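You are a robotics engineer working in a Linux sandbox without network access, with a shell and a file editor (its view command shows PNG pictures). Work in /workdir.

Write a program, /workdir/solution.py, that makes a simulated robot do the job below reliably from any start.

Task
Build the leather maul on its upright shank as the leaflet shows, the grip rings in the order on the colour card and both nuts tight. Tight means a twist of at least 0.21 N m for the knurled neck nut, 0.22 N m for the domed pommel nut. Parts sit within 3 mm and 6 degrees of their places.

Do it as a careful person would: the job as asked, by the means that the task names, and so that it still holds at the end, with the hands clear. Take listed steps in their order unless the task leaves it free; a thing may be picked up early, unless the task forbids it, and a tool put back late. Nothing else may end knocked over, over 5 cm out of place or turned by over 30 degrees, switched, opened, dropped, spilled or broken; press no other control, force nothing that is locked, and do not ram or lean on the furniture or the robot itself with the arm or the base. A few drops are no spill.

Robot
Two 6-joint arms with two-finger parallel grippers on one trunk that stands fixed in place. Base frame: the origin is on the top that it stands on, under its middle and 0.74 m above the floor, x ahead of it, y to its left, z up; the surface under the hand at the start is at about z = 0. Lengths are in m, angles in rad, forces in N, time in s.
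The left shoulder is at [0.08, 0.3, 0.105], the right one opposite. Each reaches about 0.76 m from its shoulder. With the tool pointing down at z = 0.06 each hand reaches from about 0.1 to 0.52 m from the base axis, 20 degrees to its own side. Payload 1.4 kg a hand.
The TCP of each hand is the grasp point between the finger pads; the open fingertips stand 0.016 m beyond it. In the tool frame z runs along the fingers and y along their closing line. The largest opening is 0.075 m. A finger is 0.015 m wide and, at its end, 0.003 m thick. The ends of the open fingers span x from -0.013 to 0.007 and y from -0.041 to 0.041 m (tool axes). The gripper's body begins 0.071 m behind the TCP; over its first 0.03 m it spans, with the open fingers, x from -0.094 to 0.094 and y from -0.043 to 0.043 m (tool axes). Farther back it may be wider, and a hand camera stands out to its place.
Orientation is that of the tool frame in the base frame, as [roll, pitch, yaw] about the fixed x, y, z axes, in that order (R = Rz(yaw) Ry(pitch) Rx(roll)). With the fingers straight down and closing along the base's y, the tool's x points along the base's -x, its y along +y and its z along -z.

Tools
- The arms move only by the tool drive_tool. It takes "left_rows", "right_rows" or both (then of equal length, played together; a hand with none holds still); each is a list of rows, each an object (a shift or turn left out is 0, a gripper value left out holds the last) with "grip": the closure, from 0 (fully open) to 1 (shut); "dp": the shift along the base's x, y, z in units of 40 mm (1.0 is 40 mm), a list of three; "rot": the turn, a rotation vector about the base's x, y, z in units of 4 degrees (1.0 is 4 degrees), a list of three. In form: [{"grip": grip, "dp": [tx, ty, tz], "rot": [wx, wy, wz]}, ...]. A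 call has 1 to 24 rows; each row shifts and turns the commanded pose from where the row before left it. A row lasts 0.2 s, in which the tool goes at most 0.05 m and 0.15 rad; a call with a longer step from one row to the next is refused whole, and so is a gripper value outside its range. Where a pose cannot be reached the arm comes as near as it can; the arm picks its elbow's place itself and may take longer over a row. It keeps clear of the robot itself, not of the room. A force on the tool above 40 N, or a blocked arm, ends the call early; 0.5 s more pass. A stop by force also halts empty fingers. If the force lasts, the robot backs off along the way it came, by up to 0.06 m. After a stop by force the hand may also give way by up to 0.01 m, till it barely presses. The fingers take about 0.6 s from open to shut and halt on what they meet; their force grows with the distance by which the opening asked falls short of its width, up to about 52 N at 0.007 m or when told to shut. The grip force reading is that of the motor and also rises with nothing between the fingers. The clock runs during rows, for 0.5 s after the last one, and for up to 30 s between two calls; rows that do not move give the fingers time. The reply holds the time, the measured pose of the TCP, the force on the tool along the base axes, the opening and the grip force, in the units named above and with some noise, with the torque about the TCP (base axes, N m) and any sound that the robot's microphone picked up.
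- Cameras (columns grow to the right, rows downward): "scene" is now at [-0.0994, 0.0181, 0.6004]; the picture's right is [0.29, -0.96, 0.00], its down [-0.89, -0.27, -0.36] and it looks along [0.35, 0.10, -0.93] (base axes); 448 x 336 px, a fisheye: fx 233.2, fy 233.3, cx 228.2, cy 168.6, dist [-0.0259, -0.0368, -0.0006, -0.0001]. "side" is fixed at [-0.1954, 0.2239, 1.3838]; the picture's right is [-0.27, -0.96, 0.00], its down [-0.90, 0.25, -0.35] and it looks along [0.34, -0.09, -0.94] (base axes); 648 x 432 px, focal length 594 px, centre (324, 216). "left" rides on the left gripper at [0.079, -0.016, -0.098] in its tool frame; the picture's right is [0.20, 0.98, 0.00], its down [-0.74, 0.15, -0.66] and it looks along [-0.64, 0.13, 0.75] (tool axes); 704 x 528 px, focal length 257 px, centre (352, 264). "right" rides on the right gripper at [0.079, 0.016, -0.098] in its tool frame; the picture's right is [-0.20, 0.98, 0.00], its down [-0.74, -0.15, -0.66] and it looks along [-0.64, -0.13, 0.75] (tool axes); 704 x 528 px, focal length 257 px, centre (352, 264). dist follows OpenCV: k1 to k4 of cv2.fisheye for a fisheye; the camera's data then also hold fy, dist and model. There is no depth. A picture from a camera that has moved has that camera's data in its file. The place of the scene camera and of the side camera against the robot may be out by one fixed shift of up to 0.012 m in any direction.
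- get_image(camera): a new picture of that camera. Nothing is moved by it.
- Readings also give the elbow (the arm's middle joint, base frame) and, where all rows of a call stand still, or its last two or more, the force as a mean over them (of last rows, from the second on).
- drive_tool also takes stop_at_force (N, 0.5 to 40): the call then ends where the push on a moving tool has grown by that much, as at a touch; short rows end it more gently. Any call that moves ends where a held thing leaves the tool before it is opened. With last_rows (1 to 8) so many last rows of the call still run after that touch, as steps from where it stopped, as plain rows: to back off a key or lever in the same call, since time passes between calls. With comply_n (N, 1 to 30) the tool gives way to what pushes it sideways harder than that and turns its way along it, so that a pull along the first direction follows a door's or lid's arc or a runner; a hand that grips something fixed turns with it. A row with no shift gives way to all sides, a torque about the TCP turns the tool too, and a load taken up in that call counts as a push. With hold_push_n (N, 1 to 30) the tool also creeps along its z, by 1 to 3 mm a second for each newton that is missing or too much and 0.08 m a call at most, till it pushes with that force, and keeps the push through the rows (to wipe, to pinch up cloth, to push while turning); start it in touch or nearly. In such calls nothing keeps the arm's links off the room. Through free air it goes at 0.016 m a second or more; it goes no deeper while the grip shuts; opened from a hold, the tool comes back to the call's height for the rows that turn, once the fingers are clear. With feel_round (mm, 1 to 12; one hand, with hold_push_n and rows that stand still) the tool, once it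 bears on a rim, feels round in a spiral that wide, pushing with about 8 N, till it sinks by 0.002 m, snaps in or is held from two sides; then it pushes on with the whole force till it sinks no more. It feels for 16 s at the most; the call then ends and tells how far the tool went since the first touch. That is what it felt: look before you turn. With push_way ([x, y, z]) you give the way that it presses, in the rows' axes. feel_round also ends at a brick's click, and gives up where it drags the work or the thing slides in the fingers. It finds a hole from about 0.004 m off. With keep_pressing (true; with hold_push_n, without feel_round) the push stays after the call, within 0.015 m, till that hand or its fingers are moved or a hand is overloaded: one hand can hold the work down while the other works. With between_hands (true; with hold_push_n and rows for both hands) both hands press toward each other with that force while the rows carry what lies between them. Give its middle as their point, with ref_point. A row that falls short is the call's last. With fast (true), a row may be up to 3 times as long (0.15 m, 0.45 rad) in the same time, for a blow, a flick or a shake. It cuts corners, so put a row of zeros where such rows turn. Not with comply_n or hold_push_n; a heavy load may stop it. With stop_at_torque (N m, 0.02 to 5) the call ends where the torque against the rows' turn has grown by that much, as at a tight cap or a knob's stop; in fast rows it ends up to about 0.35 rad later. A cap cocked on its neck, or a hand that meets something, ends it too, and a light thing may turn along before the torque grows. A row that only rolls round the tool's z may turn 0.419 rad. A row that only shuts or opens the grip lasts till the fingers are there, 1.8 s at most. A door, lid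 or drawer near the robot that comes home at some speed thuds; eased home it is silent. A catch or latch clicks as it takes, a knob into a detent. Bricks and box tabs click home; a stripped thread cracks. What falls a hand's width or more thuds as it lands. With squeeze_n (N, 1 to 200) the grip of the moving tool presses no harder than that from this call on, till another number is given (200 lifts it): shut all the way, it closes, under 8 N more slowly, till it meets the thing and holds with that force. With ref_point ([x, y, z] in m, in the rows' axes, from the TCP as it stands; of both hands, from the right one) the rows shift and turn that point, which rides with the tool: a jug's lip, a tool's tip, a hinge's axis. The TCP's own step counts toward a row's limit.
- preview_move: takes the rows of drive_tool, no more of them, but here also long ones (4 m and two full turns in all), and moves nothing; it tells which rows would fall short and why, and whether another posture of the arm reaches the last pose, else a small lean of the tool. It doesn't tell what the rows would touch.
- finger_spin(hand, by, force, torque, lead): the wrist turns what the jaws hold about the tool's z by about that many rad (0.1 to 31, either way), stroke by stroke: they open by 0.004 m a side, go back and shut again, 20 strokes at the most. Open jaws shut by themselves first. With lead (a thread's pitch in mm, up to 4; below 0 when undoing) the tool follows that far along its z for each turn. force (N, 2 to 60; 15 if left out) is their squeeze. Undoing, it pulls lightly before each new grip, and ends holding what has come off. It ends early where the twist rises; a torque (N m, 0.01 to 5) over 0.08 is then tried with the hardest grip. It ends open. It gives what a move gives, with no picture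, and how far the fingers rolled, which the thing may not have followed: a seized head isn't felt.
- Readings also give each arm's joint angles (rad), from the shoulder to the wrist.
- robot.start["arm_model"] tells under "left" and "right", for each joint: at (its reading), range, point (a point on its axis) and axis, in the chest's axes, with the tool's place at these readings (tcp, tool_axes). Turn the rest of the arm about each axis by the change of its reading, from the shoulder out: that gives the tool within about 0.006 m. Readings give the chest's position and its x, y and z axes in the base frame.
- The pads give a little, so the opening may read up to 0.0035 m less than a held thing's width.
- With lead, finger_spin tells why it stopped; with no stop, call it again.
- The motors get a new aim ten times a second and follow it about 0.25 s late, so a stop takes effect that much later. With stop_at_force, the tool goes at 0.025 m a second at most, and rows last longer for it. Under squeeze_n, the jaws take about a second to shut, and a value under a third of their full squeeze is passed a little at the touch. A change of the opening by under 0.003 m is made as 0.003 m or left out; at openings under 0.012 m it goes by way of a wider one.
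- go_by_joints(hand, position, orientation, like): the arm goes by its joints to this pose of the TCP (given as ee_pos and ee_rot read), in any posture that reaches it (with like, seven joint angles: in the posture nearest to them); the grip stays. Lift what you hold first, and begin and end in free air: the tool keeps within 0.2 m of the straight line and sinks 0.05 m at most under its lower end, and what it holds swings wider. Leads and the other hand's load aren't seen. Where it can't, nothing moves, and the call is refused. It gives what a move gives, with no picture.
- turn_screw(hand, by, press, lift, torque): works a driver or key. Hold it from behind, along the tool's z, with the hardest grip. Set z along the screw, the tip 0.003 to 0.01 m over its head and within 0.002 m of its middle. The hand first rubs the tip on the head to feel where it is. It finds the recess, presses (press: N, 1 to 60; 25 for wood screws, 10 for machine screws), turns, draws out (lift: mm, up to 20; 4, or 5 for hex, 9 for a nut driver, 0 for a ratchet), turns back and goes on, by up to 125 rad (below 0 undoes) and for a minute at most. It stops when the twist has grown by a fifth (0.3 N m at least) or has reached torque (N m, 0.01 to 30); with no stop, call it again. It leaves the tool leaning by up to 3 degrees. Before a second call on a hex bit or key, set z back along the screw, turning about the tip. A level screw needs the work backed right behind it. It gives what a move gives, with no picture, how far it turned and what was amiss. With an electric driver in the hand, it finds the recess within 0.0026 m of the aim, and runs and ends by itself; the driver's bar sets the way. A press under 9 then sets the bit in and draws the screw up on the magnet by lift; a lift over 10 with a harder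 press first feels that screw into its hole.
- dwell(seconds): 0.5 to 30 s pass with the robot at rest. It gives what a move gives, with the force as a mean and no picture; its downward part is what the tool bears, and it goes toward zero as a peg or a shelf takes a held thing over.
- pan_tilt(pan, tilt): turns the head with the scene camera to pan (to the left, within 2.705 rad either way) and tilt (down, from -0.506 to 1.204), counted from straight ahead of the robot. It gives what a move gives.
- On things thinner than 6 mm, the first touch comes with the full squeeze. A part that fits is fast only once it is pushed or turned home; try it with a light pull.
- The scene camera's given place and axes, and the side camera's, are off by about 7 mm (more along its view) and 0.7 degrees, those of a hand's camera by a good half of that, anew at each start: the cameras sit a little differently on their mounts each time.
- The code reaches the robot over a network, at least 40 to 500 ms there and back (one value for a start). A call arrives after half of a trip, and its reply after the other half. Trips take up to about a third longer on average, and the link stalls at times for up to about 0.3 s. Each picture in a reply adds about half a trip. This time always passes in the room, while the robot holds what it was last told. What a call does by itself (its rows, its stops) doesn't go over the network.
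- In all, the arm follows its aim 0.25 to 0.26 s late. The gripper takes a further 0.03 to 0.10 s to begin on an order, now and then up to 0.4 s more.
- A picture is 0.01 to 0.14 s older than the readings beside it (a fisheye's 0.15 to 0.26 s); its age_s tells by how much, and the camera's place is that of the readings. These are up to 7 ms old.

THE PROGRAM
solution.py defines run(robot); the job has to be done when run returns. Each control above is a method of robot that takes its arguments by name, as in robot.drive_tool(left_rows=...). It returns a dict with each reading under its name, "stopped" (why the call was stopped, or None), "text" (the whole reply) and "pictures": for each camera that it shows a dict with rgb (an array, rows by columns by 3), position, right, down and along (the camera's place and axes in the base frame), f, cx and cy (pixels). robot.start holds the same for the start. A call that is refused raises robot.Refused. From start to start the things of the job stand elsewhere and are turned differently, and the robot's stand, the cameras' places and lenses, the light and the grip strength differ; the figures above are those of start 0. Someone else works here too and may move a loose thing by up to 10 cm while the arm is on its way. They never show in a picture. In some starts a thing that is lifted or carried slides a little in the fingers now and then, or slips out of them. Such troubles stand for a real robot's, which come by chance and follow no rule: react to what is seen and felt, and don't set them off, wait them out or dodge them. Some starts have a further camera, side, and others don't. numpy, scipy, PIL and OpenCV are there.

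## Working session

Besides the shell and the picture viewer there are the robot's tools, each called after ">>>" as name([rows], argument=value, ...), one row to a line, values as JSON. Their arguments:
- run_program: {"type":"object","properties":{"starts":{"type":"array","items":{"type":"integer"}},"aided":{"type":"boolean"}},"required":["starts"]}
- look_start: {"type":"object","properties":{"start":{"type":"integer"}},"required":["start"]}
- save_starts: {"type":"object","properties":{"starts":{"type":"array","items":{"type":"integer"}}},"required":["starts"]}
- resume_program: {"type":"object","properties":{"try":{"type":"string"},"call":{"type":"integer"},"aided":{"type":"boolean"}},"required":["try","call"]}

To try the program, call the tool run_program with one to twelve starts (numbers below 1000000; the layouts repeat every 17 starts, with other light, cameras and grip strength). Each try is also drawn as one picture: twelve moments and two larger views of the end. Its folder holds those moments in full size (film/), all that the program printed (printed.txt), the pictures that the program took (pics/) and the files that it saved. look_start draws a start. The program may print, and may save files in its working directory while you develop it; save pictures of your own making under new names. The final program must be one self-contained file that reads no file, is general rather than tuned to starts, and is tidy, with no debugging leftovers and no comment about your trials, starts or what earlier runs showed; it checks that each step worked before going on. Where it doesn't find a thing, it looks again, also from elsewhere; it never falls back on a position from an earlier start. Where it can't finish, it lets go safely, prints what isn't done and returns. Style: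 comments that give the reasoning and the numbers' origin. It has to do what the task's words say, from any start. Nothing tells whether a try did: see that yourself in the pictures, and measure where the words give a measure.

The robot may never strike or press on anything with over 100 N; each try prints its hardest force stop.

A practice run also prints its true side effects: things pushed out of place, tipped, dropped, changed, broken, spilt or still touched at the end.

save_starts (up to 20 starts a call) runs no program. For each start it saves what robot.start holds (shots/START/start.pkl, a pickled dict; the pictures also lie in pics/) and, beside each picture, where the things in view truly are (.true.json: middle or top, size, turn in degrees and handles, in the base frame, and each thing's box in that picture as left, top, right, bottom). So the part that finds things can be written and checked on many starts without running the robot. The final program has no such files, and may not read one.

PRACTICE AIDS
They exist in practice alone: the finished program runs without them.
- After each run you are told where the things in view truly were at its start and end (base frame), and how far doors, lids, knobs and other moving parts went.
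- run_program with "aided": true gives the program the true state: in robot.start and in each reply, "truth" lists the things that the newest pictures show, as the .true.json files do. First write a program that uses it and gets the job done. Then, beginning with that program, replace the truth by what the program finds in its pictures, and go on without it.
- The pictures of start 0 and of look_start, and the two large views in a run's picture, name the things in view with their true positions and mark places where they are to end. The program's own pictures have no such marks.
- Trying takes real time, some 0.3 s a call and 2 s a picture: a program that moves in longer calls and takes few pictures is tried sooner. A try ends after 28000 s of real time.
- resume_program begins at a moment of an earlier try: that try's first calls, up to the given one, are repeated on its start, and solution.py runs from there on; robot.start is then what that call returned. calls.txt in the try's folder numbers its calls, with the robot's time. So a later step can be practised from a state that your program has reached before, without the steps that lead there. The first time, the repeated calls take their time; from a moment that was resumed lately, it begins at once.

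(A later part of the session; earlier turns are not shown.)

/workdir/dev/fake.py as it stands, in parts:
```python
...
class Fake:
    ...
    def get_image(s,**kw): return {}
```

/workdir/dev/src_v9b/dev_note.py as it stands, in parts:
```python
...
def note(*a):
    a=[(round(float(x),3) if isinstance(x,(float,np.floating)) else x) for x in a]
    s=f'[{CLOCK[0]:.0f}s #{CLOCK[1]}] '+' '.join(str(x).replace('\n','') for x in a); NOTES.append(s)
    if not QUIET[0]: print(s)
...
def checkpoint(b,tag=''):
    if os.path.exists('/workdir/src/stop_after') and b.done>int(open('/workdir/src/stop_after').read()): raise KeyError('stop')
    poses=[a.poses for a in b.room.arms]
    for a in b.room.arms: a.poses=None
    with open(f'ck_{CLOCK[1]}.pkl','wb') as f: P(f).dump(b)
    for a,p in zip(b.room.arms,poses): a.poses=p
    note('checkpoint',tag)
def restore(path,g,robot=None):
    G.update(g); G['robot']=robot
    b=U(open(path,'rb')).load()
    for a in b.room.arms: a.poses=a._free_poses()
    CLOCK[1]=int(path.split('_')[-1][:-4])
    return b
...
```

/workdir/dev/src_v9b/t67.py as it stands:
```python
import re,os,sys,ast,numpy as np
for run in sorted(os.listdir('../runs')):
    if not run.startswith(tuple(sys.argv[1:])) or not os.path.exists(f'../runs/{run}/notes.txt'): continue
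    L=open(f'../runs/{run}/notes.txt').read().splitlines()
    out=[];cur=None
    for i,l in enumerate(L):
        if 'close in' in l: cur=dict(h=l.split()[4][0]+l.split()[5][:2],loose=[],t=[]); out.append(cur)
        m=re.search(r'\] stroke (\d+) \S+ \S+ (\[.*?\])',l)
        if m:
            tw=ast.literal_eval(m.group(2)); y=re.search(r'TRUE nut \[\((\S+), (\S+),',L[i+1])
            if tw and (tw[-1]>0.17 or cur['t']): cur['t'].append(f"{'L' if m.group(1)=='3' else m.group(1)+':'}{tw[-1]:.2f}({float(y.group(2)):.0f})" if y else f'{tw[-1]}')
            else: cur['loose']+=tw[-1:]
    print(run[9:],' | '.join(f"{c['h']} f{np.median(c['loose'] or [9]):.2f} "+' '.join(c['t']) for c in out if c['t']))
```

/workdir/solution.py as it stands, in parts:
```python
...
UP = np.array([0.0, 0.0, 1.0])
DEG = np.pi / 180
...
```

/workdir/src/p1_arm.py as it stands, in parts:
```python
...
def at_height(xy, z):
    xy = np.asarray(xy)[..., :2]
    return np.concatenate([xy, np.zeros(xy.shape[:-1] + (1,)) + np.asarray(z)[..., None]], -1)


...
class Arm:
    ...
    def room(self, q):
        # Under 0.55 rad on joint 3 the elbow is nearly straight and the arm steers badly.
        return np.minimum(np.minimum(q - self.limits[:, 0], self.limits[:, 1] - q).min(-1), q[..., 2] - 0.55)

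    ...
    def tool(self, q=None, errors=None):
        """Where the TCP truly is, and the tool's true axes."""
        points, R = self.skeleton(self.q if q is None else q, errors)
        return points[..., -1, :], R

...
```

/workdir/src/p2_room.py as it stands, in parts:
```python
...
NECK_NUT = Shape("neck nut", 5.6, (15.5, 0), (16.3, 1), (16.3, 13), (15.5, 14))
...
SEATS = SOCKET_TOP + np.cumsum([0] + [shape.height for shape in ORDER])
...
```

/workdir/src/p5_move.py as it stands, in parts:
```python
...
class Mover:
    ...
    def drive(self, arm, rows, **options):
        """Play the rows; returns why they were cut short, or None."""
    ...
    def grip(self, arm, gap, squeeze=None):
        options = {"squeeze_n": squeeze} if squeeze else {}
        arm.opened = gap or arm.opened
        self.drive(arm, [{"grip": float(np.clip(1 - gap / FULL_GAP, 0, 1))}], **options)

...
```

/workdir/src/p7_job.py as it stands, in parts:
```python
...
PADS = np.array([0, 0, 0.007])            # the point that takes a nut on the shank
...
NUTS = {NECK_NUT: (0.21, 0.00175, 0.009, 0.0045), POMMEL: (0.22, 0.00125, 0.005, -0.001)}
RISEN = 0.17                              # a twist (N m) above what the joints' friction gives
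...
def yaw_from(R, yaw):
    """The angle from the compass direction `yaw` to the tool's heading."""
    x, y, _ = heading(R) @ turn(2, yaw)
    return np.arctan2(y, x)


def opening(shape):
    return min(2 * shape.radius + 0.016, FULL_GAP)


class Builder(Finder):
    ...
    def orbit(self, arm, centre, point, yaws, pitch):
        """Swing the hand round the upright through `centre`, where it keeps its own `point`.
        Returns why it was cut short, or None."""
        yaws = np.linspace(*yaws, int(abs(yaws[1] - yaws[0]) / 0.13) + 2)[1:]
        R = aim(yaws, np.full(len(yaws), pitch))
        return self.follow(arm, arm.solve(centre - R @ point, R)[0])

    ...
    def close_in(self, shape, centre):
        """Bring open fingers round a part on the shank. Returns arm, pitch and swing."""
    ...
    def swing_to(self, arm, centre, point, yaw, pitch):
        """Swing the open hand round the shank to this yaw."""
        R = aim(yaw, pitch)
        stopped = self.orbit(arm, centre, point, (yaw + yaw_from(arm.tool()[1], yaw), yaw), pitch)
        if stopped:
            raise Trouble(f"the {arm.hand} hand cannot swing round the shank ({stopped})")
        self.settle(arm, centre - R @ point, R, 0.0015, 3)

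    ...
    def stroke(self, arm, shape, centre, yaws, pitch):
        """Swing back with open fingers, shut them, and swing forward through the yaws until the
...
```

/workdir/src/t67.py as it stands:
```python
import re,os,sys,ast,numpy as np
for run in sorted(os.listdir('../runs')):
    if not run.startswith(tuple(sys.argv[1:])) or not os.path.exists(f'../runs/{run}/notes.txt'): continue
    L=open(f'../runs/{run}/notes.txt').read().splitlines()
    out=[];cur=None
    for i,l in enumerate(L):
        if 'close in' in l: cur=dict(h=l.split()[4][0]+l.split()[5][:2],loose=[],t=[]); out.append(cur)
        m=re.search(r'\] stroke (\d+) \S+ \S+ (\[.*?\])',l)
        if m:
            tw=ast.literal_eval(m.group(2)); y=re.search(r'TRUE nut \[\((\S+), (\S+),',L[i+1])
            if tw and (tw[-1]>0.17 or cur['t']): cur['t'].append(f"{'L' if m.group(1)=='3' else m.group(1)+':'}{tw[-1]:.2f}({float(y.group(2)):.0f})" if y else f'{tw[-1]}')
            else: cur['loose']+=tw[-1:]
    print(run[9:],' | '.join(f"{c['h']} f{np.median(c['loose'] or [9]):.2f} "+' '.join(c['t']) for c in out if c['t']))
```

```bash
cd /workdir/src; cat resume.py; cat dev_note.py | head -90; cat build.py; ls ../runs/061_start275 | tr '\n' ' '
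```

```text
import pickle
b=Builder(robot); b.prepare(); room=b.room; L,Rr=room.arms; out=[]
for xy,z,yaw,pitch in (((.2,.1),.12,-80,50),((.2,.14),.14,-10,40),((.2,.12),.10,-120,10)):
    b.park(Rr); b.go(L,L.solve(at_height(np.array(xy),z),aim(yaw*DEG,pitch*DEG))[0]); used=[]
    p,R=L.tool(); pts=p+np.array([[-.09,.05,-.06],[-.09,-.05,-.06],[0,0,-.05]])@R.T
    for want in (R[:,0],R[:,1],-R[:,1],-R[:,2]):
        merit=lambda ray: np.exp(-((norm(ray)-.2)/.12)**2)*np.exp(5*(unit(ray)@want))*(unit(ray)@want>.6)
        if b.look_at(Rr,pts,merit,used,.13):
            used.append(Rr.q); pic=b.picture(Rr); v=room.view(pic,Rr)
            out.append(dict(rgb=pic['rgb'],p=v.p,R=v.R,f=v.f,c=v.centre,q=L.q,errors=L.errors,gap=L.gap))
pickle.dump(out,open('wrist.pkl','wb')); checkpoint(b,'end'); print(len(out))
import numpy as np
np.set_printoptions(precision=2,suppress=True,linewidth=190)
CLOCK=[0,0]; NOTES=[]; QUIET=[False]
def note(*a):
    a=[(round(float(x),3) if isinstance(x,(float,np.floating)) else x) for x in a]
    s=f'[{CLOCK[0]:.0f}s #{CLOCK[1]}] '+' '.join(str(x).replace('\n','') for x in a); NOTES.append(s)
    if not QUIET[0]: print(s)
import pickle,cv2
TRUTH=[None]; DUMPS=[]; LAST={}
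def _pack(view):
    return dict(p=view.p,R=view.R,f=view.f,centre=view.centre,hand=view.arm.hand,q=view.q,pic=LAST.get('n'),truth=TRUTH[0],clock=tuple(CLOCK))
def dump(view,arm,room,rod,part,rise):
    p,R=arm.tool(view.q if view.arm is arm else None)
    DUMPS.append(dict(_pack(view),kind='align',worker=arm.hand,tool=(p,R),gap=arm.gap,shape=arm.load.shape.name,load=(arm.load.centre.copy(),arm.load.axes.copy()),xy=room.plate.xy.copy(),built=room.built,rod=rod,part=part,rise=rise))
def dump_seat(view,room,index,shift):
    DUMPS.append(dict(_pack(view),kind='seat',xy=room.plate.xy.copy(),index=index,shift=shift))
def true_state(b,arm):
    if not LAST.get('aided'): return
    T=b.robot.get_image(camera=arm.hand).get('truth') or []
    sh=[t for t in T if 'shank' in t['name']]; hi=[t for t in T if t['centre'][2]>.21]
    if sh and hi:
        p,R=arm.tool(); h=np.cross(R[:,1],[0,0,1]); d=np.array(hi[0]['centre'])-[*sh[0]['centre'][:2],.211+arm.load.shape.middle]
        note('   TRUE along,side,up',np.array([d@h,d@R[:,1],d[2]])*1e3,'tilt',hi[0]['tilt'],'model up',((p+R@arm.load.centre)[2]-.211-arm.load.shape.middle)*1e3)
def true_nut(b,arm,shape):
    T=[t for t in b.robot.log[-1][2].get('truth') or [] if shape.name.split()[0] in t['name'] or 'shank' in t['name']]
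    if T: note('   TRUE nut',[(t['centre'][2],t['yaw'],t['tilt']) for t in T])
DROP=[]
class Log:
    def __init__(s,robot):
        s.r=robot; s.start=robot.start; s.Refused=robot.Refused; s.log=[('start',{},s.strip(robot.start))]; LAST['aided']='truth' in robot.start; LAST['n']=0
    def strip(s,r):
        r=dict(r); r['pictures']={c:{k:v for k,v in p.items() if k!='rgb'} for c,p in r.get('pictures',{}).items()}; return r
    def __getattr__(s,n):
        f=getattr(s.r,n)
        def g(**kw):
            if n=='drive_tool' and DROP and DROP[0] is not None:
                key=DROP[1]+'_rows'; rows=kw.get(key) or []; moving=[x for x in rows if 'dp' in x]
                if moving and DROP[0]<len(moving):
                    k=DROP[0]; DROP[0]=None
                    note('INJECT row',k,'of',len(moving))
                    g(**{key:(moving[:k]+[dict(x,grip=DROP[2]) for x in moving[k:k+3]])[-24:]}); r=g(**{key:[{'grip':1}]})
                    note('INJECTED at',np.array(r[DROP[1]+'_ee_pos']))
                    return dict(r,stopped='injected: the held thing left the tool')
                DROP[0]-=len(moving)
            r=f(**kw); s.log.append((n,kw,s.strip(r))); CLOCK[0]=r.get('clock',CLOCK[0]); CLOCK[1]+=1
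            if r.get('pictures'): LAST['n']+=1; TRUTH[0]=r.get('truth')
            ex=[l for l in r.get('text','').split('\n') if l and not l.startswith(('stops so far','clock','left_','right_','chest','head pan')) and 'joints allow' not in l]
            if ex and n!='get_image': note('   !',n,' '.join(ex)[:300])
            return r
        return g
import copyreg,os
G={}
class P(pickle.Pickler):
    def persistent_id(s,o):
        if isinstance(o,Log): return 'robot'
        if type(o).__name__=='Shape':
            return [k for k,v in G.items() if v is o][0]
        if isinstance(o,type) and G.get(o.__name__) is o and o.__name__!='Rotation': return o.__name__
    def reducer_override(s,o):
        if not isinstance(o,type) and G.get(type(o).__name__) is type(o): return (blank,(type(o),),o.__dict__)
        return NotImplemented
def blank(c): return object.__new__(c)
class U(pickle.Unpickler):
    def persistent_load(s,k): return G[k]
def checkpoint(b,tag=''):
    if os.path.exists('/workdir/src/stop_after') and b.done>int(open('/workdir/src/stop_after').read()): raise KeyError('stop')
    poses=[a.poses for a in b.room.arms]
    for a in b.room.arms: a.poses=None
    with open(f'ck_{CLOCK[1]}.pkl','wb') as f: P(f).dump(b)
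    for a,p in zip(b.room.arms,poses): a.poses=p
    note('checkpoint',tag)
def restore(path,g,robot=None):
    G.update(g); G['robot']=robot
    b=U(open(path,'rb')).load()
    for a in b.room.arms: a.poses=a._free_poses()
    CLOCK[1]=int(path.split('_')[-1][:-4])
    return b
def logged(fn,g):
    def run(robot):
        import traceback,time
        L=Log(robot); QUIET[0]=True; G.update(g); t0=time.time()
        if os.path.exists('/workdir/src/inject'):
            chance=float(open('/workdir/src/inject').read()); rng=np.random.default_rng(); carry=g['Builder'].carry
            def patched(self,arm,*a,**k):
                if rng.random()<chance*(.4 if self.faults>2 else 1): DROP[:]=[int(rng.integers(1,22)),arm.hand,max(1-(arm.gap+.008)/.075,0)]
                try: return carry(self,arm,*a,**k)
                finally: DROP[:]=[]
            g['Builder'].carry=patched
        try:
            if 'arm_model' in robot.start and not robot.start.get('clock') and not os.path.exists('/workdir/src/force_resume'): fn(L)
"""python3 build.py [dev]: concatenate the sections into solution.py"""
import sys,glob,os
os.chdir('/workdir/src'); dev=len(sys.argv)>1
out=open('p0_head.txt').read() if os.path.exists('p0_head.txt') else ''
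for f in sorted(glob.glob('p[1-9]_*.py')):
    L=[l for l in open(f).read().split('\n') if not l.endswith('# build') and (dev or not l.endswith('# dev'))]
    out+='\n'.join(L).rstrip('\n')+'\n'
if dev:
    out=out.replace('from dev_note import','import sys; sys.path.insert(0,"/workdir/src")\nfrom dev_note import',1)+'\nimport dev_note\nrun=dev_note.logged(run,globals())\n'
    out=out.replace('print(f"Trying again','note("TROUBLE",trouble); print(f"Trying again').replace('print(f"Stopped','note("STOPPED",trouble); print(f"Stopped')
else:
    while '\n\n\n\n' in out: out=out.replace('\n\n\n\n','\n\n\n')
open('/workdir/solution.py','w').write(out); compile(out,'s','exec'); print(len(out.split('\n')),'lines')
```

```bash
cd /workdir/src; sed -n '90,$p' dev_note.py; sed -n '190,197p' ../runs/061_start275/calls.txt | cut -c1-140; cat > resume.py <<'E'
b=dev_note.restore('/workdir/runs/061_start275/ck_193.pkl',globals(),robot); room=b.room
b.drive(room.arms[0],[{}])
shape=NECK_NUT; index=2
wanted,lead,first,last=NUTS[shape]
seat=at_height(room.plate.xy,SEATS[index]+shape.middle)
arm,pitch,swing=b.close_in(shape,seat+first*UP)
turns=0
def truth():
    T=robot.get_image(camera='scene').get('truth') or []
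    return [(t['name'][:6],round(t['centre'][2],4),t['yaw'],t['tilt']) for t in T if 'neck' in t['name'] or 'shank' in t['name']]
while turns<9:
    angle,found=b.stroke(arm,shape,seat+max(first-lead*turns,last)*UP,np.linspace(*swing,4),pitch)
    if angle is None: continue
    turns+=angle/2/np.pi
    if found>RISEN: break
checkpoint(b,'down'); note('swing',swing,'truth',truth())
E
python3 build.py dev
```

```text
            if 'arm_model' in robot.start and not robot.start.get('clock') and not os.path.exists('/workdir/src/force_resume'): fn(L)
            else:
                g['note']=note; exec(open('/workdir/src/resume.py').read(),dict(g,robot=L,restore=lambda p:restore('/workdir/runs/'+p,g,L),LAST=LAST))
        except Exception: note(traceback.format_exc().replace('\n',' | ')); print(traceback.format_exc()[-900:])
        finally:
            pickle.dump(L.log,open('log.pkl','wb')); pickle.dump(DUMPS,open('dumps.pkl','wb')); open('notes.txt','w').write('\n'.join(NOTES)+'\n'); print('end',CLOCK,LAST['n'],round(time.time()-t0))
    return run

FLIPPED=[]
def flip_test():
    if os.path.exists('/workdir/src/flip') and not FLIPPED:
        FLIPPED.append(1); note('FLIP TEST'); return True
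190 327.9 s drive_tool
191 329.1 s drive_tool
192 330.6 s drive_tool
193 332.4 s drive_tool
194 335.5 s drive_tool
195 337.1 s drive_tool
196 338.9 s drive_tool
197 340.6 s drive_tool
2386 lines
```

>>> resume_program(try="061_start275", call=193, aided=true)

```text
start 275: the program ran to its end; ended at 591 s after 149 calls; force stops 0; side effects: none; picture: runs/062_start275/film.png
truly, at the start (base frame, m): maul head middle [0.437, 0.109, 0.03], turned -86.0 degrees; wide brass washer middle [0.434, 0.273, 0.004], turned 121.0 degrees; leather grip ring middle [0.345, -0.192, 0.005], turned -80.0 degrees; leather grip ring middle [0.219, 0.285, 0.005], turned -69.0 degrees; leather grip ring middle [0.336, -0.126, 0.005], turned -22.0 degrees; leather grip ring middle [0.229, -0.048, 0.005], turned -139.0 degrees; leather grip ring middle [0.331, 0.337, 0.005], turned 38.0 degrees; leather grip ring middle [0.101, -0.133, 0.005], turned -145.0 degrees; leather grip ring middle [0.496, 0.04, 0.005], turned 71.0 degrees; leather grip ring middle [0.418, -0.286, 0.005], turned -34.0 degrees; leather grip ring middle [0.196, 0.063, 0.005], turned 82.0 degrees; small brass washer middle [0.241, 0.007, 0.004], turned 3.0 degrees; knurled neck nut middle [0.164, -0.143, 0.007], turned -163.0 degrees; domed pommel nut middle [0.439, -0.199, 0.011], turned 19.0 degrees; leaflet middle [0.599, -0.24, 0.133], turned -90.0 degrees; colour card middle [0.603, 0.175, 0.068], turned -85.0 degrees
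truly, at the end (base frame, m): maul head middle [0.33, 0.01, 0.05], turned -109.0 degrees; wide brass washer middle [0.33, 0.011, 0.084], turned 112.0 degrees; leather grip ring middle [0.345, -0.192, 0.005], turned -80.0 degrees; leather grip ring middle [0.219, 0.285, 0.005], turned -69.0 degrees; leather grip ring middle [0.336, -0.126, 0.005], turned -22.0 degrees; leather grip ring middle [0.229, -0.048, 0.005], turned -139.0 degrees; leather grip ring middle [0.331, 0.337, 0.005], turned 38.0 degrees; leather grip ring middle [0.101, -0.133, 0.005], turned -145.0 degrees; leather grip ring middle [0.496, 0.04, 0.005], turned 71.0 degrees; leather grip ring middle [0.418, -0.286, 0.005], turned -34.0 degrees; leather grip ring middle [0.196, 0.063, 0.005], turned 82.0 degrees; small brass washer middle [0.241, 0.007, 0.004], turned 3.0 degrees; knurled neck nut middle [0.33, 0.01, 0.095], turned -89.0 degrees; domed pommel nut middle [0.439, -0.199, 0.011], turned 19.0 degrees; maul shank middle [0.33, 0.01, 0.11], turned -91.0 degrees; colour card middle [0.603, 0.175, 0.068], turned -85.0 degrees
end [590.9, 342] 1 148
```

```bash
cd /workdir/runs; tail -8 062_start275/notes.txt | cut -c1-220; ls 062_start275; tail -4 062_start275/calls.txt
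```

```text
[566s #327] stroke 3 -0.9 31.5 [0.05, 0.08, 0.03] [-0.5 -0.3  1. ] [-0.22 -1.13  0.4 ] 54.3
[566s #327]    TRUE nut [(0.096, 94.0, 0), (0.11, -91.0, 0)]
[579s #334] stroke 3 -0.8 31.8 [0.03, 0.07, 0.02] [ 1.9 -1.4 -0.6] [-0.31 -1.86  0.57] 54.6
[579s #334]    TRUE nut [(0.095, -17.0, 0), (0.11, -91.0, 0)]
[590s #340] stroke 3 -0.9 31.7 [0.06, 0.18] [ 2.  -2.6  1.2] [ 1.93 -0.8   1.78] 53.9
[590s #340]    TRUE nut [(0.095, -89.0, 0), (0.11, -91.0, 0)]
[591s #341] checkpoint down
[591s #342] swing [ 0.14 -1.78] truth [('knurle', 0.095, -89.0, 0), ('maul s', 0.11, -91.0, 0)]
calls.txt
ck_341.pkl
dumps.pkl
film
film.png
log.pkl
notes.txt
pics
printed.txt
solution.py
339 588.1 s drive_tool
340 589.9 s drive_tool
341 590.9 s drive_tool
342 591.0 s get_image
```

```bash
cd /workdir/src; cat > resume.py <<'E'
b=dev_note.restore('/workdir/runs/062_start275/ck_341.pkl',globals(),robot); room=b.room
arm=room.arms[0]; b.drive(arm,[{}])
shape=NECK_NUT; seat=at_height(room.plate.xy,SEATS[2]+shape.middle); pitch=55*DEG; mid=-0.82
def truth():
    T=robot.log[-1][2].get('truth') or []
    return [t['yaw'] for t in T if 'neck' in t['name'] or 'shank' in t['name']]
def trial(squeeze,half=13,h=.0045,point=PADS,pitch=pitch,**opt):
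    c=seat+h*UP; yaws=mid+np.array([half,-half])*DEG
    b.swing_to(arm,c,point,yaws[0],pitch); b.grip(arm,0,squeeze=squeeze); t0=arm.torque[2]
    d=b.drive
    b.drive=lambda a,rows,**o: d(a,rows,**o,**opt)
    s=b.orbit(arm,c,point,yaws,pitch); del b.drive
    tw=[arm.torque[2]]; y=truth(); got=yaw_from(arm.tool()[1],yaws[1])/DEG
    for k in range(7): b.drive(arm,[{}]); tw.append(arm.torque[2])
    gap=arm.gap; b.grip(arm,opening(shape))
    note('T',squeeze,half,h,point[2],opt,'before',t0,'tw',np.array(tw),'mean',np.mean(tw),'short',got,'yaw',y,truth(),'gap',gap*1e3,(s or '')[:60])
for sq in (12,20,30,40,200,200,200): trial(sq)
for half in (25,25,25): trial(200,half)
for lim in (.2,.25,.3,.35,.4,.5): trial(200,20,stop_at_torque=lim)
E

```

```text
(no output)
```

>>> resume_program(try="062_start275", call=342, aided=true)

```text
start 275: the program ran to its end; ended at 780 s after 190 calls; force stops 0; side effects: none; picture: runs/063_start275/film.png
truly, at the start (base frame, m): maul head middle [0.437, 0.109, 0.03], turned -86.0 degrees; wide brass washer middle [0.434, 0.273, 0.004], turned 121.0 degrees; leather grip ring middle [0.345, -0.192, 0.005], turned -80.0 degrees; leather grip ring middle [0.219, 0.285, 0.005], turned -69.0 degrees; leather grip ring middle [0.336, -0.126, 0.005], turned -22.0 degrees; leather grip ring middle [0.229, -0.048, 0.005], turned -139.0 degrees; leather grip ring middle [0.331, 0.337, 0.005], turned 38.0 degrees; leather grip ring middle [0.101, -0.133, 0.005], turned -145.0 degrees; leather grip ring middle [0.496, 0.04, 0.005], turned 71.0 degrees; leather grip ring middle [0.418, -0.286, 0.005], turned -34.0 degrees; leather grip ring middle [0.196, 0.063, 0.005], turned 82.0 degrees; small brass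 washer middle [0.241, 0.007, 0.004], turned 3.0 degrees; knurled neck nut middle [0.164, -0.143, 0.007], turned -163.0 degrees; domed pommel nut middle [0.439, -0.199, 0.011], turned 19.0 degrees; leaflet middle [0.599, -0.24, 0.133], turned -90.0 degrees; colour card middle [0.603, 0.175, 0.068], turned -85.0 degrees
truly, at the end (base frame, m): maul head middle [0.33, 0.01, 0.05], turned -106.0 degrees; wide brass washer middle [0.33, 0.011, 0.084], turned 115.0 degrees; leather grip ring middle [0.345, -0.192, 0.005], turned -80.0 degrees; leather grip ring middle [0.219, 0.285, 0.005], turned -69.0 degrees; leather grip ring middle [0.336, -0.126, 0.005], turned -22.0 degrees; leather grip ring middle [0.229, -0.048, 0.005], turned -139.0 degrees; leather grip ring middle [0.101, -0.133, 0.005], turned -145.0 degrees; leather grip ring middle [0.496, 0.04, 0.005], turned 71.0 degrees; leather grip ring middle [0.418, -0.286, 0.005], turned -34.0 degrees; leather grip ring middle [0.196, 0.063, 0.005], turned 82.0 degrees; small brass washer middle [0.241, 0.007, 0.004], turned 3.0 degrees; knurled neck nut middle [0.33, 0.01, 0.095], turned -125.0 degrees; domed pommel nut middle [0.439, -0.199, 0.011], turned 19.0 degrees; maul shank middle [0.33, 0.01, 0.11], turned -89.0 degrees; colour card middle [0.603, 0.175, 0.068], turned -85.0 degrees; leaflet middle [0.599, -0.24, 0.133], turned -90.0 degrees
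end [779.5, 531] 0 96
```

```bash
cd /workdir/runs; grep "\] T \|Trace" $(ls -d 063*)/notes.txt | cut -c1-250
```

```text
[604s #354] T 12 13 0.004 0.007 {} before 0.0 tw [0.04 0.02 0.   0.03 0.02 0.   0.03 0.01] mean 0.019 short 4.977 yaw [-89.0, -91.0] [-89.0, -91.0] gap 32.2 stopped in row 4 (left hand): the held thing left the tool; 
[617s #366] T 20 13 0.004 0.007 {} before 0.02 tw [0.25 0.12 0.06 0.1  0.1  0.12 0.11 0.1 ] mean 0.12 short 0.622 yaw [-94.0, -91.0] [-94.0, -91.0] gap 31.8 
[630s #378] T 30 13 0.004 0.007 {} before 0.01 tw [0.31 0.29 0.31 0.29 0.25 0.27 0.27 0.27] mean 0.282 short 1.757 yaw [-109.0, -92.0] [-109.0, -91.0] gap 32.0 
[643s #391] T 40 13 0.004 0.007 {} before 0.01 tw [0.37 0.28 0.28 0.31 0.27 0.29 0.27 0.23] mean 0.288 short 1.571 yaw [-127.0, -92.0] [-127.0, -91.0] gap 31.8 
[653s #402] T 200 13 0.004 0.007 {} before -0.01 tw [0.49 0.49 0.46 0.44 0.43 0.38 0.4  0.41] mean 0.438 short 1.707 yaw [-127.0, -92.0] [-127.0, -91.0] gap 31.7 
[665s #414] T 200 13 0.004 0.007 {} before -0.01 tw [0.48 0.47 0.43 0.44 0.39 0.4  0.4  0.36] mean 0.421 short 1.979 yaw [-127.0, -92.0] [-127.0, -91.0] gap 31.7 
[678s #426] T 200 13 0.004 0.007 {} before -0.01 tw [0.46 0.44 0.42 0.41 0.41 0.35 0.4  0.34] mean 0.404 short 2.338 yaw [-127.0, -92.0] [-127.0, -91.0] gap 31.7 
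[690s #437] T 200 25 0.004 0.007 {} before 0.05 tw [0.5  0.55 0.5  0.47 0.46 0.45 0.47 0.43] mean 0.479 short 2.438 yaw [-127.0, -92.0] [-127.0, -91.0] gap 31.4 
[703s #449] T 200 25 0.004 0.007 {} before -0.01 tw [0.52 0.47 0.44 0.47 0.44 0.42 0.44 0.38] mean 0.448 short 2.082 yaw [-127.0, -92.0] [-127.0, -91.0] gap 31.4 
[715s #460] T 200 25 0.004 0.007 {} before -0.02 tw [0.48 0.49 0.43 0.45 0.45 0.44 0.46 0.43] mean 0.454 short 2.452 yaw [-127.0, -92.0] [-127.0, -91.0] gap 31.4 
[729s #474] T 200 20 0.004 0.007 {'stop_at_torque': 0.2} before 0.03 tw [-0.03  0.01  0.01  0.    0.02  0.01 -0.02  0.  ] mean 0.0 short 39.935 yaw [-124.0, -89.0] [-124.0, -89.0] gap 31.7 stopped in row 2 (left hand): the torque grew by the amount 
[739s #485] T 200 20 0.004 0.007 {'stop_at_torque': 0.25} before 0.02 tw [-0.25 -0.16 -0.15 -0.09 -0.1  -0.07 -0.06 -0.07] mean -0.119 short 35.37 yaw [-125.0, -88.0] [-125.0, -89.0] gap 31.8 stopped in row 3 (left hand): the torque grew by the amoun
[748s #496] T 200 20 0.004 0.007 {'stop_at_torque': 0.3} before -0.01 tw [-0.21 -0.15 -0.15 -0.11 -0.12 -0.1  -0.09 -0.04] mean -0.121 short 35.933 yaw [-125.0, -88.0] [-125.0, -89.0] gap 31.8 stopped in row 3 (left hand): the torque grew by the amou
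[758s #507] T 200 20 0.004 0.007 {'stop_at_torque': 0.35} before -0.01 tw [-0.19 -0.09 -0.15 -0.07 -0.07 -0.07 -0.02 -0.06] mean -0.09 short 35.903 yaw [-125.0, -89.0] [-125.0, -89.0] gap 31.8 stopped in row 3 (left hand): the torque grew by the amou
[768s #518] T 200 20 0.004 0.007 {'stop_at_torque': 0.4} before -0.02 tw [-0.11 -0.12 -0.14 -0.13 -0.1  -0.1  -0.12 -0.06] mean -0.11 short 35.049 yaw [-125.0, -88.0] [-125.0, -89.0] gap 31.8 stopped in row 3 (left hand): the torque grew by the amoun
[780s #531] T 200 20 0.004 0.007 {'stop_at_torque': 0.5} before -0.03 tw [-0.12 -0.09 -0.1  -0.06 -0.03 -0.04 -0.08 -0.04] mean -0.07 short 34.704 yaw [-125.0, -89.0] [-125.0, -89.0] gap 31.8 stopped in row 3 (left hand): the torque grew by the amoun
```

```bash
cd /workdir/src; python3 t67.py 056 2>&1 | cut -c1-260; for r in 061_start275 062_start275; do echo $r; grep "\] stroke" ../runs/$r/notes.txt | head -21 | sed 's/.*stroke \([0-9]*\) [^ ]* [^ ]* \(\[[^]]*\]\).*/\1\2/' | tr '\n' ' '; echo; done; grep "TRUE nut" ../runs/062_start275/notes.txt | sed 's/.*nut \[(\([^)]*\)).*/\1/' | tr '\n' ';'
```

```text
243 l55 f0.04 L0.24(-29) 1:0.22(-29) 1:0.23(-29) 1:0.28(-30) 1:0.23(-30) 1:0.19(-30) 1:0.27(-30) 1:0.26(-30) 1:0.29(-31) | l55 f0.03 L0.45(176) 1:0.40(169) 1:0.41(169)
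244 l55 f0.04 L0.36(-137) 1:0.38(-138) 1:0.46(-138) | l55 f0.03 L0.28(-177) 1:0.52(162) 1:0.64(159)
245 l55 f0.04 L0.41(-105) 1:0.48(-106) 1:0.42(-106) | l55 f0.02 L0.27(-61) 1:0.36(-82) 1:0.46(-87)
246 r55 f0.04 L0.19(-66) 1:0.47(-85) 1:0.53(-85) | r55 f0.05 L0.22(98) 1:0.36(82) 1:0.63(75)
247 l55 f0.03 L0.29(139) 1:0.38(138) 1:0.34(137) | l55 f0.03 L0.46(-23) 1:0.46(-24) 1:0.52(-25)
248 l55 f0.05 L0.31(129) 1:0.36(128) 1:0.36(128) | l55 f0.04 L0.53(-133) 1:0.24(-135) 1:0.24(-136) 1:0.27(-136) 1:0.32(-137) 1:0.22(-137) 1:0.34(-137)
249 l55 f0.03 L0.27(69) 1:0.44(62) 1:0.33(62) | l55 f0.03 L0.18(-16) 1:0.39(-37) 1:0.55(-42)
250 l55 f0.05 L0.18(-20) 1:0.02(-44) L0.04(-154) L0.11(96) L0.03(-14) L0.08(-124) L0.06(126) L0.08(16) L0.05(-94) L0.09(155) L0.03(46) L0.42(-57) 1:0.48(-59) 1:0.48(-59) | l55 f0.03 L0.25(-96) 1:0.63(-115) 1:0.44(-118)
251 r55 f0.04 L0.41(-145) 1:0.43(-145) 1:0.43(-146) | r55 f0.04 L0.40(25) 1:0.54(3) 1:0.54(0)
252 l55 f0.05 L0.53(-94) 1:0.34(-94) 1:0.36(-94) | l55 f0.05 L0.18(163) 1:0.54(141) 1:0.36(132)
253 l55 f0.04 L0.22(-167) 1:0.50(-176) 1:0.51(175) | l55 f0.05 L0.21(-139) 1:0.50(-159) 1:0.39(-168)
254 r55 f0.05 L0.24(-49) 1:0.42(-49) 1:0.36(-50) | r55 f0.02 L0.31(85) 1:0.21(76) 1:0.28(75) 1:0.30(74) 1:0.31(74)
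061_start275
3[0.06, 0.06, 0.02] 3[0.01, 0.05, 0.07] 3[0.04, 0.1, 0.01] 3[0.04, 0.03, 0.08] 3[-0.01, 0.03, 0.07] 3[0.03, 0.02, 0.0] 3[0.06, 0.03, 0.07] 3[0.03, 0.06, 0.06] 3[0.08, 0.07, 0.04] 3[0.1, 0.09, 0.07] 3[0.06, 0.05, 0.07] 3[0.03, 0.01, 0.03] 3[0.02, 0.0, 0.08] 3[0.04, 0.03, 0.1] 3[0.06, 0.04, 0.04] 3[0.02, 0.05, 0.03] 3[0.02, 0.11, 0.09] 3[0.01, 0.05, 0.03] 3[0.06, 0.04, 0.04] 3[0.06, 0.1, 0.31] 26[0.31] 
062_start275
3[0.04, 0.04, 0.08] 3[0.02, 0.09, 0.0] 3[0.03, 0.04, 0.05] 3[0.05, 0.01, 0.04] 3[0.07, 0.04, 0.08] 3[0.01, 0.01, 0.05] 3[0.09, 0.02, 0.03] 3[0.08, 0.03, 0.04] 3[0.08, 0.05, 0.08] 3[0.04, 0.02, 0.04] 3[0.02, 0.03, 0.06] 3[0.0, 0.02, 0.03] 3[0.05, 0.05, 0.07] 3[0.03, 0.07, 0.04] 3[0.07, 0.03, 0.06] 3[0.03, 0.03, 0.05] 3[0.07, 0.03, 0.04] 3[0.05, 0.08, 0.03] 3[0.03, 0.07, 0.02] 3[0.06, 0.18] 
0.105, 167.0, 1;0.104, 57.0, 0;0.104, -53.0, 0;0.104, -163.0, 1;0.103, 87.0, 1;0.102, -23.0, 1;0.102, -134.0, 0;0.101, 115.0, 0;0.101, 5.0, 0;0.1, -105.0, 1;0.1, 145.0, 0;0.099, 35.0, 0;0.099, -74.0, 0;0.098, 176.0, 0;0.098, 65.0, 1;0.097, -45.0, 0;0.096, -155.0, 0;0.096, 94.0, 0;0.095, -17.0, 0;0.095, -89.0, 0;
```

```bash
cd /workdir/src; cat > resume.py <<'E'
b=dev_note.restore('/workdir/runs/062_start275/ck_341.pkl',globals(),robot); room=b.room
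arm=room.arms[0]; b.drive(arm,[{}])
shape=NECK_NUT; seat=at_height(room.plate.xy,SEATS[2]+shape.middle); pitch=55*DEG; mid=-0.82
def truth():
    T=robot.log[-1][2].get('truth') or []
    return [(t['yaw'],t['tilt']) for n in ('neck','shank','wide','head') for t in T if n in t['name']]
note(robot.log[-1][2].get('truth')[0])
def sweep(yaws,h=.0045):
    c=seat+h*UP; yaws=mid+np.array(yaws)*DEG
    b.swing_to(arm,c,PADS,yaws[0],pitch); b.grip(arm,0,squeeze=200)
    for piece in zip(yaws,yaws[1:]):
        s=b.orbit(arm,c,PADS,piece,pitch); p,R=arm.tool()
        note('T',round((piece[1]-mid)/DEG),round(yaw_from(R,mid)/DEG,1),'tw',arm.torque,'f',arm.force,truth(),(p+R@PADS-c)*1e3,round(arm.gap*1e3,1),(s or '')[:40])
    b.grip(arm,opening(shape)); note('T open',truth())
sweep(np.r_[np.arange(-20,41,6)])
sweep(np.r_[np.arange(50,-52,-4)])
sweep(np.r_[np.arange(20,-21,-4)])
E

```

```text
(no output)
```

>>> resume_program(try="062_start275", call=342, aided=true)

```text
start 275: the program ran to its end; ended at 654 s after 61 calls; force stops 0; side effects: maul bolster is still touched; maul shank is still touched; picture: runs/064_start275/film.png
truly, at the start (base frame, m): maul head middle [0.437, 0.109, 0.03], turned -86.0 degrees; wide brass washer middle [0.434, 0.273, 0.004], turned 121.0 degrees; leather grip ring middle [0.345, -0.192, 0.005], turned -80.0 degrees; leather grip ring middle [0.219, 0.285, 0.005], turned -69.0 degrees; leather grip ring middle [0.336, -0.126, 0.005], turned -22.0 degrees; leather grip ring middle [0.229, -0.048, 0.005], turned -139.0 degrees; leather grip ring middle [0.331, 0.337, 0.005], turned 38.0 degrees; leather grip ring middle [0.101, -0.133, 0.005], turned -145.0 degrees; leather grip ring middle [0.496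, 0.04, 0.005], turned 71.0 degrees; leather grip ring middle [0.418, -0.286, 0.005], turned -34.0 degrees; leather grip ring middle [0.196, 0.063, 0.005], turned 82.0 degrees; small brass washer middle [0.241, 0.007, 0.004], turned 3.0 degrees; knurled neck nut middle [0.164, -0.143, 0.007], turned -163.0 degrees; domed pommel nut middle [0.439, -0.199, 0.011], turned 19.0 degrees; leaflet middle [0.599, -0.24, 0.133], turned -90.0 degrees; colour card middle [0.603, 0.175, 0.068], turned -85.0 degrees
truly, at the end (base frame, m): maul head middle [0.33, 0.01, 0.05], turned -109.0 degrees; wide brass washer middle [0.33, 0.011, 0.084], turned 113.0 degrees; leather grip ring middle [0.345, -0.192, 0.005], turned -80.0 degrees; leather grip ring middle [0.219, 0.285, 0.005], turned -69.0 degrees; leather grip ring middle [0.336, -0.126, 0.005], turned -22.0 degrees; leather grip ring middle [0.229, -0.048, 0.005], turned -139.0 degrees; leather grip ring middle [0.331, 0.337, 0.005], turned 38.0 degrees; leather grip ring middle [0.101, -0.133, 0.005], turned -145.0 degrees; leather grip ring middle [0.496, 0.04, 0.005], turned 71.0 degrees; leather grip ring middle [0.418, -0.286, 0.005], turned -34.0 degrees; leather grip ring middle [0.196, 0.063, 0.005], turned 82.0 degrees; small brass washer middle [0.241, 0.007, 0.004], turned 3.0 degrees; knurled neck nut middle [0.33, 0.01, 0.095], turned -103.0 degrees; domed pommel nut middle [0.439, -0.199, 0.011], turned 19.0 degrees; maul shank middle [0.33, 0.01, 0.11], turned -91.0 degrees; colour card middle [0.603, 0.175, 0.068], turned -85.0 degrees
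end [653.8, 402] 0 39
```

```bash
cd /workdir/runs; grep "\] T \|Trace\|name" $(ls -d 064*)/notes.txt | sed 's/^\[[^]]*\] //; s/\.0,/,/g' | cut -c1-200
```

```text
{'name': 'maul head', 'centre': [0.33, 0.01, 0.05], 'size': [0.056, 0.056, 0.06], 'yaw': -109, 'tilt': 0, 'foot_top_z': [0.02, 0.08]}
T -14 -15.4 tw [ 0.1  -0.12 -0.1 ] f [0.9 0.1 1. ] [(-84, 0), (-89, 0), (115, 0), (-106, 0)] [-0.14 -0.64  1.06] 31.7 
T -8 -8.0 tw [ 0.15 -0.1  -0.07] f [0.4 0.3 2.3] [(-77, 0), (-89, 0), (115, 0), (-106, 0)] [ 0.3  -0.31  1.06] 31.7 
T -2 -1.7 tw [ 0.06 -0.11 -0.06] f [0.1 1.1 0.5] [(-71, 0), (-89, 0), (115, 0), (-106, 0)] [-0.17 -0.28  1.55] 31.7 
T 4 3.9 tw [ 0.16 -0.1  -0.08] f [-1.   1.7  1.4] [(-65, 1), (-89, 1), (115, 1), (-106, 1)] [0.35 0.12 1.09] 31.7 
T 10 10.4 tw [ 0.08 -0.11 -0.02] f [-1.6  1.4  3.2] [(-59, 0), (-89, 0), (115, 0), (-106, 0)] [ 0.76 -0.19  1.05] 31.7 
T 16 16.0 tw [-0.07 -0.14 -0.04] f [-2.   2.2  1.7] [(-53, 0), (-89, 0), (115, 0), (-106, 0)] [-0.28 -0.92  0.69] 31.7 
T 22 22.1 tw [ 0.13 -0.09 -0.07] f [0.  1.  1.7] [(-47, 0), (-89, 0), (115, 0), (-106, 0)] [ 0.14 -0.51  0.75] 31.7 
T 28 28.2 tw [ 0.05 -0.07 -0.05] f [-0.2  0.4  2.8] [(-41, 0), (-89, 0), (115, 0), (-106, 0)] [-0.06 -0.52  0.66] 31.7 
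T 34 33.9 tw [ 0.02 -0.09 -0.05] f [-1.1  1.3  3. ] [(-35, 0), (-89, 0), (115, 0), (-106, 0)] [ 0.16 -0.37  0.22] 31.7 
T 40 40.1 tw [ 0.03 -0.07 -0.03] f [-0.5 -0.9  1.8] [(-29, 0), (-89, 0), (115, 0), (-106, 0)] [-0.48 -0.88  0.28] 31.7 
T open [(-29, 0), (-89, 0), (115, 0), (-106, 0)]
T 46 46.4 tw [ 0.07 -0.04  0.02] f [ 0.7 -1.2 -0.5] [(-33, 0), (-89, 0), (116, 0), (-107, 0)] [1.16 0.2  2.43] 31.4 
T 42 42.4 tw [ 0.06 -0.11  0.03] f [-0.4 -1.2  0.7] [(-37, 0), (-90, 0), (116, 0), (-107, 0)] [ 1.31 -0.34  2.12] 31.4 
T 38 38.1 tw [ 0.05 -0.15  0.02] f [-0.2  0.   1.8] [(-41, 0), (-90, 0), (116, 0), (-107, 0)] [ 1.77 -0.25  2.06] 31.4 
T 34 33.7 tw [ 0.17 -0.01  0.07] f [ 0.5 -1.3  2.7] [(-45, 0), (-90, 0), (116, 0), (-108, 0)] [ 0.57 -0.32  2.07] 31.4 
T 30 30.3 tw [ 0.1  -0.09  0.02] f [ 0.  -0.5  2.1] [(-49, 0), (-90, 0), (116, 0), (-108, 0)] [ 1.11 -0.98  1.83] 31.4 
T 26 25.8 tw [0.19 0.02 0.03] f [ 0.3 -0.7  2.7] [(-53, 0), (-90, 0), (115, 0), (-108, 0)] [ 0.35 -1.19  1.98] 31.4 
T 22 22.2 tw [ 0.21 -0.05  0.01] f [-0.4 -1.   2.8] [(-57, 0), (-90, 0), (115, 0), (-108, 0)] [ 0.87 -0.73  1.98] 31.4 
T 18 18.2 tw [ 0.12 -0.01  0.02] f [ 0.1 -0.6  3. ] [(-61, 0), (-90, 0), (115, 0), (-108, 0)] [ 0.68 -0.94  1.85] 31.4 
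T 14 13.8 tw [ 0.18 -0.08  0.08] f [-1.2 -1.8  5.1] [(-65, 0), (-90, 0), (115, 0), (-108, 0)] [ 0.18 -1.41  1.93] 31.4 
T 10 9.8 tw [0.14 0.08 0.07] f [0.4 0.  3.6] [(-69, 0), (-90, 0), (115, 0), (-108, 0)] [ 0.45 -0.86  1.72] 31.4 
T 6 5.6 tw [ 0.04 -0.07  0.03] f [-1.3 -0.1  4. ] [(-73, 0), (-90, 0), (115, 0), (-108, 0)] [ 0.6  -0.73  1.82] 31.4 
T 2 2.5 tw [0.08 0.   0.03] f [-1.   0.9  4.6] [(-77, 0), (-90, 0), (115, 0), (-108, 0)] [ 0.27 -0.78  1.69] 31.4 
T -2 -1.9 tw [ 0.   -0.11  0.05] f [-0.5 -0.6  3. ] [(-81, 0), (-91, 0), (114, 0), (-109, 0)] [ 0.48 -0.95  1.45] 31.4 
T -6 -6.0 tw [-0.01 -0.02  0.08] f [-1.9  0.5  3.5] [(-85, 0), (-91, 0), (114, 0), (-109, 0)] [ 0.23 -1.05  1.4 ] 31.4 
T -10 -10.0 tw [-0.09  0.04  0.17] f [-0.7 -0.5  4.4] [(-89, 0), (-91, 0), (114, 0), (-109, 0)] [ 0.53 -0.79  1.46] 31.4 
T -14 -13.7 tw [-0.05  0.02  0.18] f [-0.9 -0.4  3.9] [(-92, 0), (-91, 0), (114, 0), (-109, 0)] [ 0.21 -1.04  1.27] 31.4 
T -18 -18.1 tw [-0.09  0.07  0.24] f [-1.7  0.3  4.8] [(-97, 0), (-92, 0), (114, 0), (-109, 0)] [ 0.11 -0.83  1.25] 31.4 
T -22 -21.9 tw [-0.03  0.12  0.34] f [-2.4  0.2  5.5] [(-99, 0), (-92, 0), (114, 0), (-109, 0)] [ 0.4  -0.93  0.98] 31.5 
T -26 -25.6 tw [-0.07  0.18  0.39] f [-0.7 -2.3  3.9] [(-101, 0), (-92, 0), (114, 0), (-109, 0)] [ 0.38 -0.84  0.89] 31.5 
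T -30 -30.7 tw [-0.12  0.25  0.34] f [-1.3 -0.6  6.3] [(-101, 0), (-92, 0), (114, 0), (-109, 0)] [-0.   -1.37  0.32] 31.7 
T -34 -34.6 tw [-0.07  0.2   0.24] f [-1.2 -1.1  4.5] [(-101, 0), (-92, 0), (113, 0), (-109, 0)] [-0.15 -0.58 -0.01] 31.7 
T -38 -38.5 tw [-0.02  0.08  0.3 ] f [-2.9  1.4  5.4] [(-101, 0), (-92, 0), (113, 0), (-109, 0)] [ 0.19 -0.03 -0.5 ] 31.5 
T -42 -42.0 tw [-0.09  0.04  0.28] f [-0.3 -2.   5.6] [(-102, 0), (-92, 0), (113, 0), (-109, 0)] [ 0.09 -0.14 -0.69] 31.4 
T -46 -45.7 tw [0.05 0.09 0.4 ] f [-0.7 -1.8  6.1] [(-102, 0), (-92, 0), (113, 0), (-109, 0)] [ 0.14  0.22 -0.82] 31.7 
T -50 -50.0 tw [0.01 0.1  0.37] f [-0.9 -1.7  5.6] [(-102, 0), (-92, 0), (113, 0), (-110, 0)] [-0.14  1.   -0.91] 31.8 
T open [(-102, 0), (-91, 0), (114, 0), (-109, 0)]
T 16 17.5 tw [ 0.08 -0.08  0.33] f [ 0.4 -2.1  0.5] [(-102, 0), (-92, 0), (113, 0), (-109, 0)] [ 2.6  -0.97  1.88] 31.7 
T 12 13.1 tw [0.02 0.02 0.38] f [-0.7 -1.9  0.4] [(-102, 0), (-92, 0), (113, 0), (-110, 0)] [ 1.77 -1.19  1.87] 31.7 
T 8 7.2 tw [-0.22  0.1   0.2 ] f [-0.6  0.2 -1. ] [(-102, 0), (-91, 0), (113, 0), (-109, 0)] [-0.2  -0.81  2.04] 31.7 
T 4 4.5 tw [-0.11  0.02  0.27] f [-0.3 -1.1  0.2] [(-102, 0), (-92, 0), (113, 0), (-110, 0)] [ 0.33 -0.19  1.91] 31.4 
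T 0 0.4 tw [-0.05  0.04  0.37] f [ 0.  -1.8  0.5] [(-103, 0), (-92, 0), (113, 0), (-110, 0)] [ 0.49 -0.44  1.82] 31.4 
T -4 -4.0 tw [-0.03  0.01  0.48] f [-0.7 -1.6  1. ] [(-103, 0), (-92, 0), (113, 0), (-110, 0)] [0.76 0.04 1.74] 31.7 
T -8 -8.2 tw [-0.11  0.08  0.39] f [-2.5  0.1  1.5] [(-103, 0), (-92, 0), (113, 0), (-110, 0)] [-0.09  0.39  1.54] 31.8 
T -12 -12.5 tw [-0.07  0.09  0.31] f [-1.1  1.3  2.6] [(-103, 0), (-92, 0), (113, 0), (-110, 0)] [ 0.25 -0.94  1.29] 31.8 
T -16 -16.0 tw [-0.12  0.06  0.25] f [-0.1 -0.6  1.4] [(-103, 0), (-92, 0), (113, 0), (-110, 0)] [ 0.23 -0.41  1.18] 31.8 
T -20 -20.4 tw [-0.1   0.13  0.23] f [-1.1  0.9  3.4] [(-103, 0), (-91, 0), (113, 0), (-110, 0)] [ 0.33 -0.76  1.01] 31.5 
T open [(-103, 0), (-91, 0), (113, 0), (-109, 0)]
```

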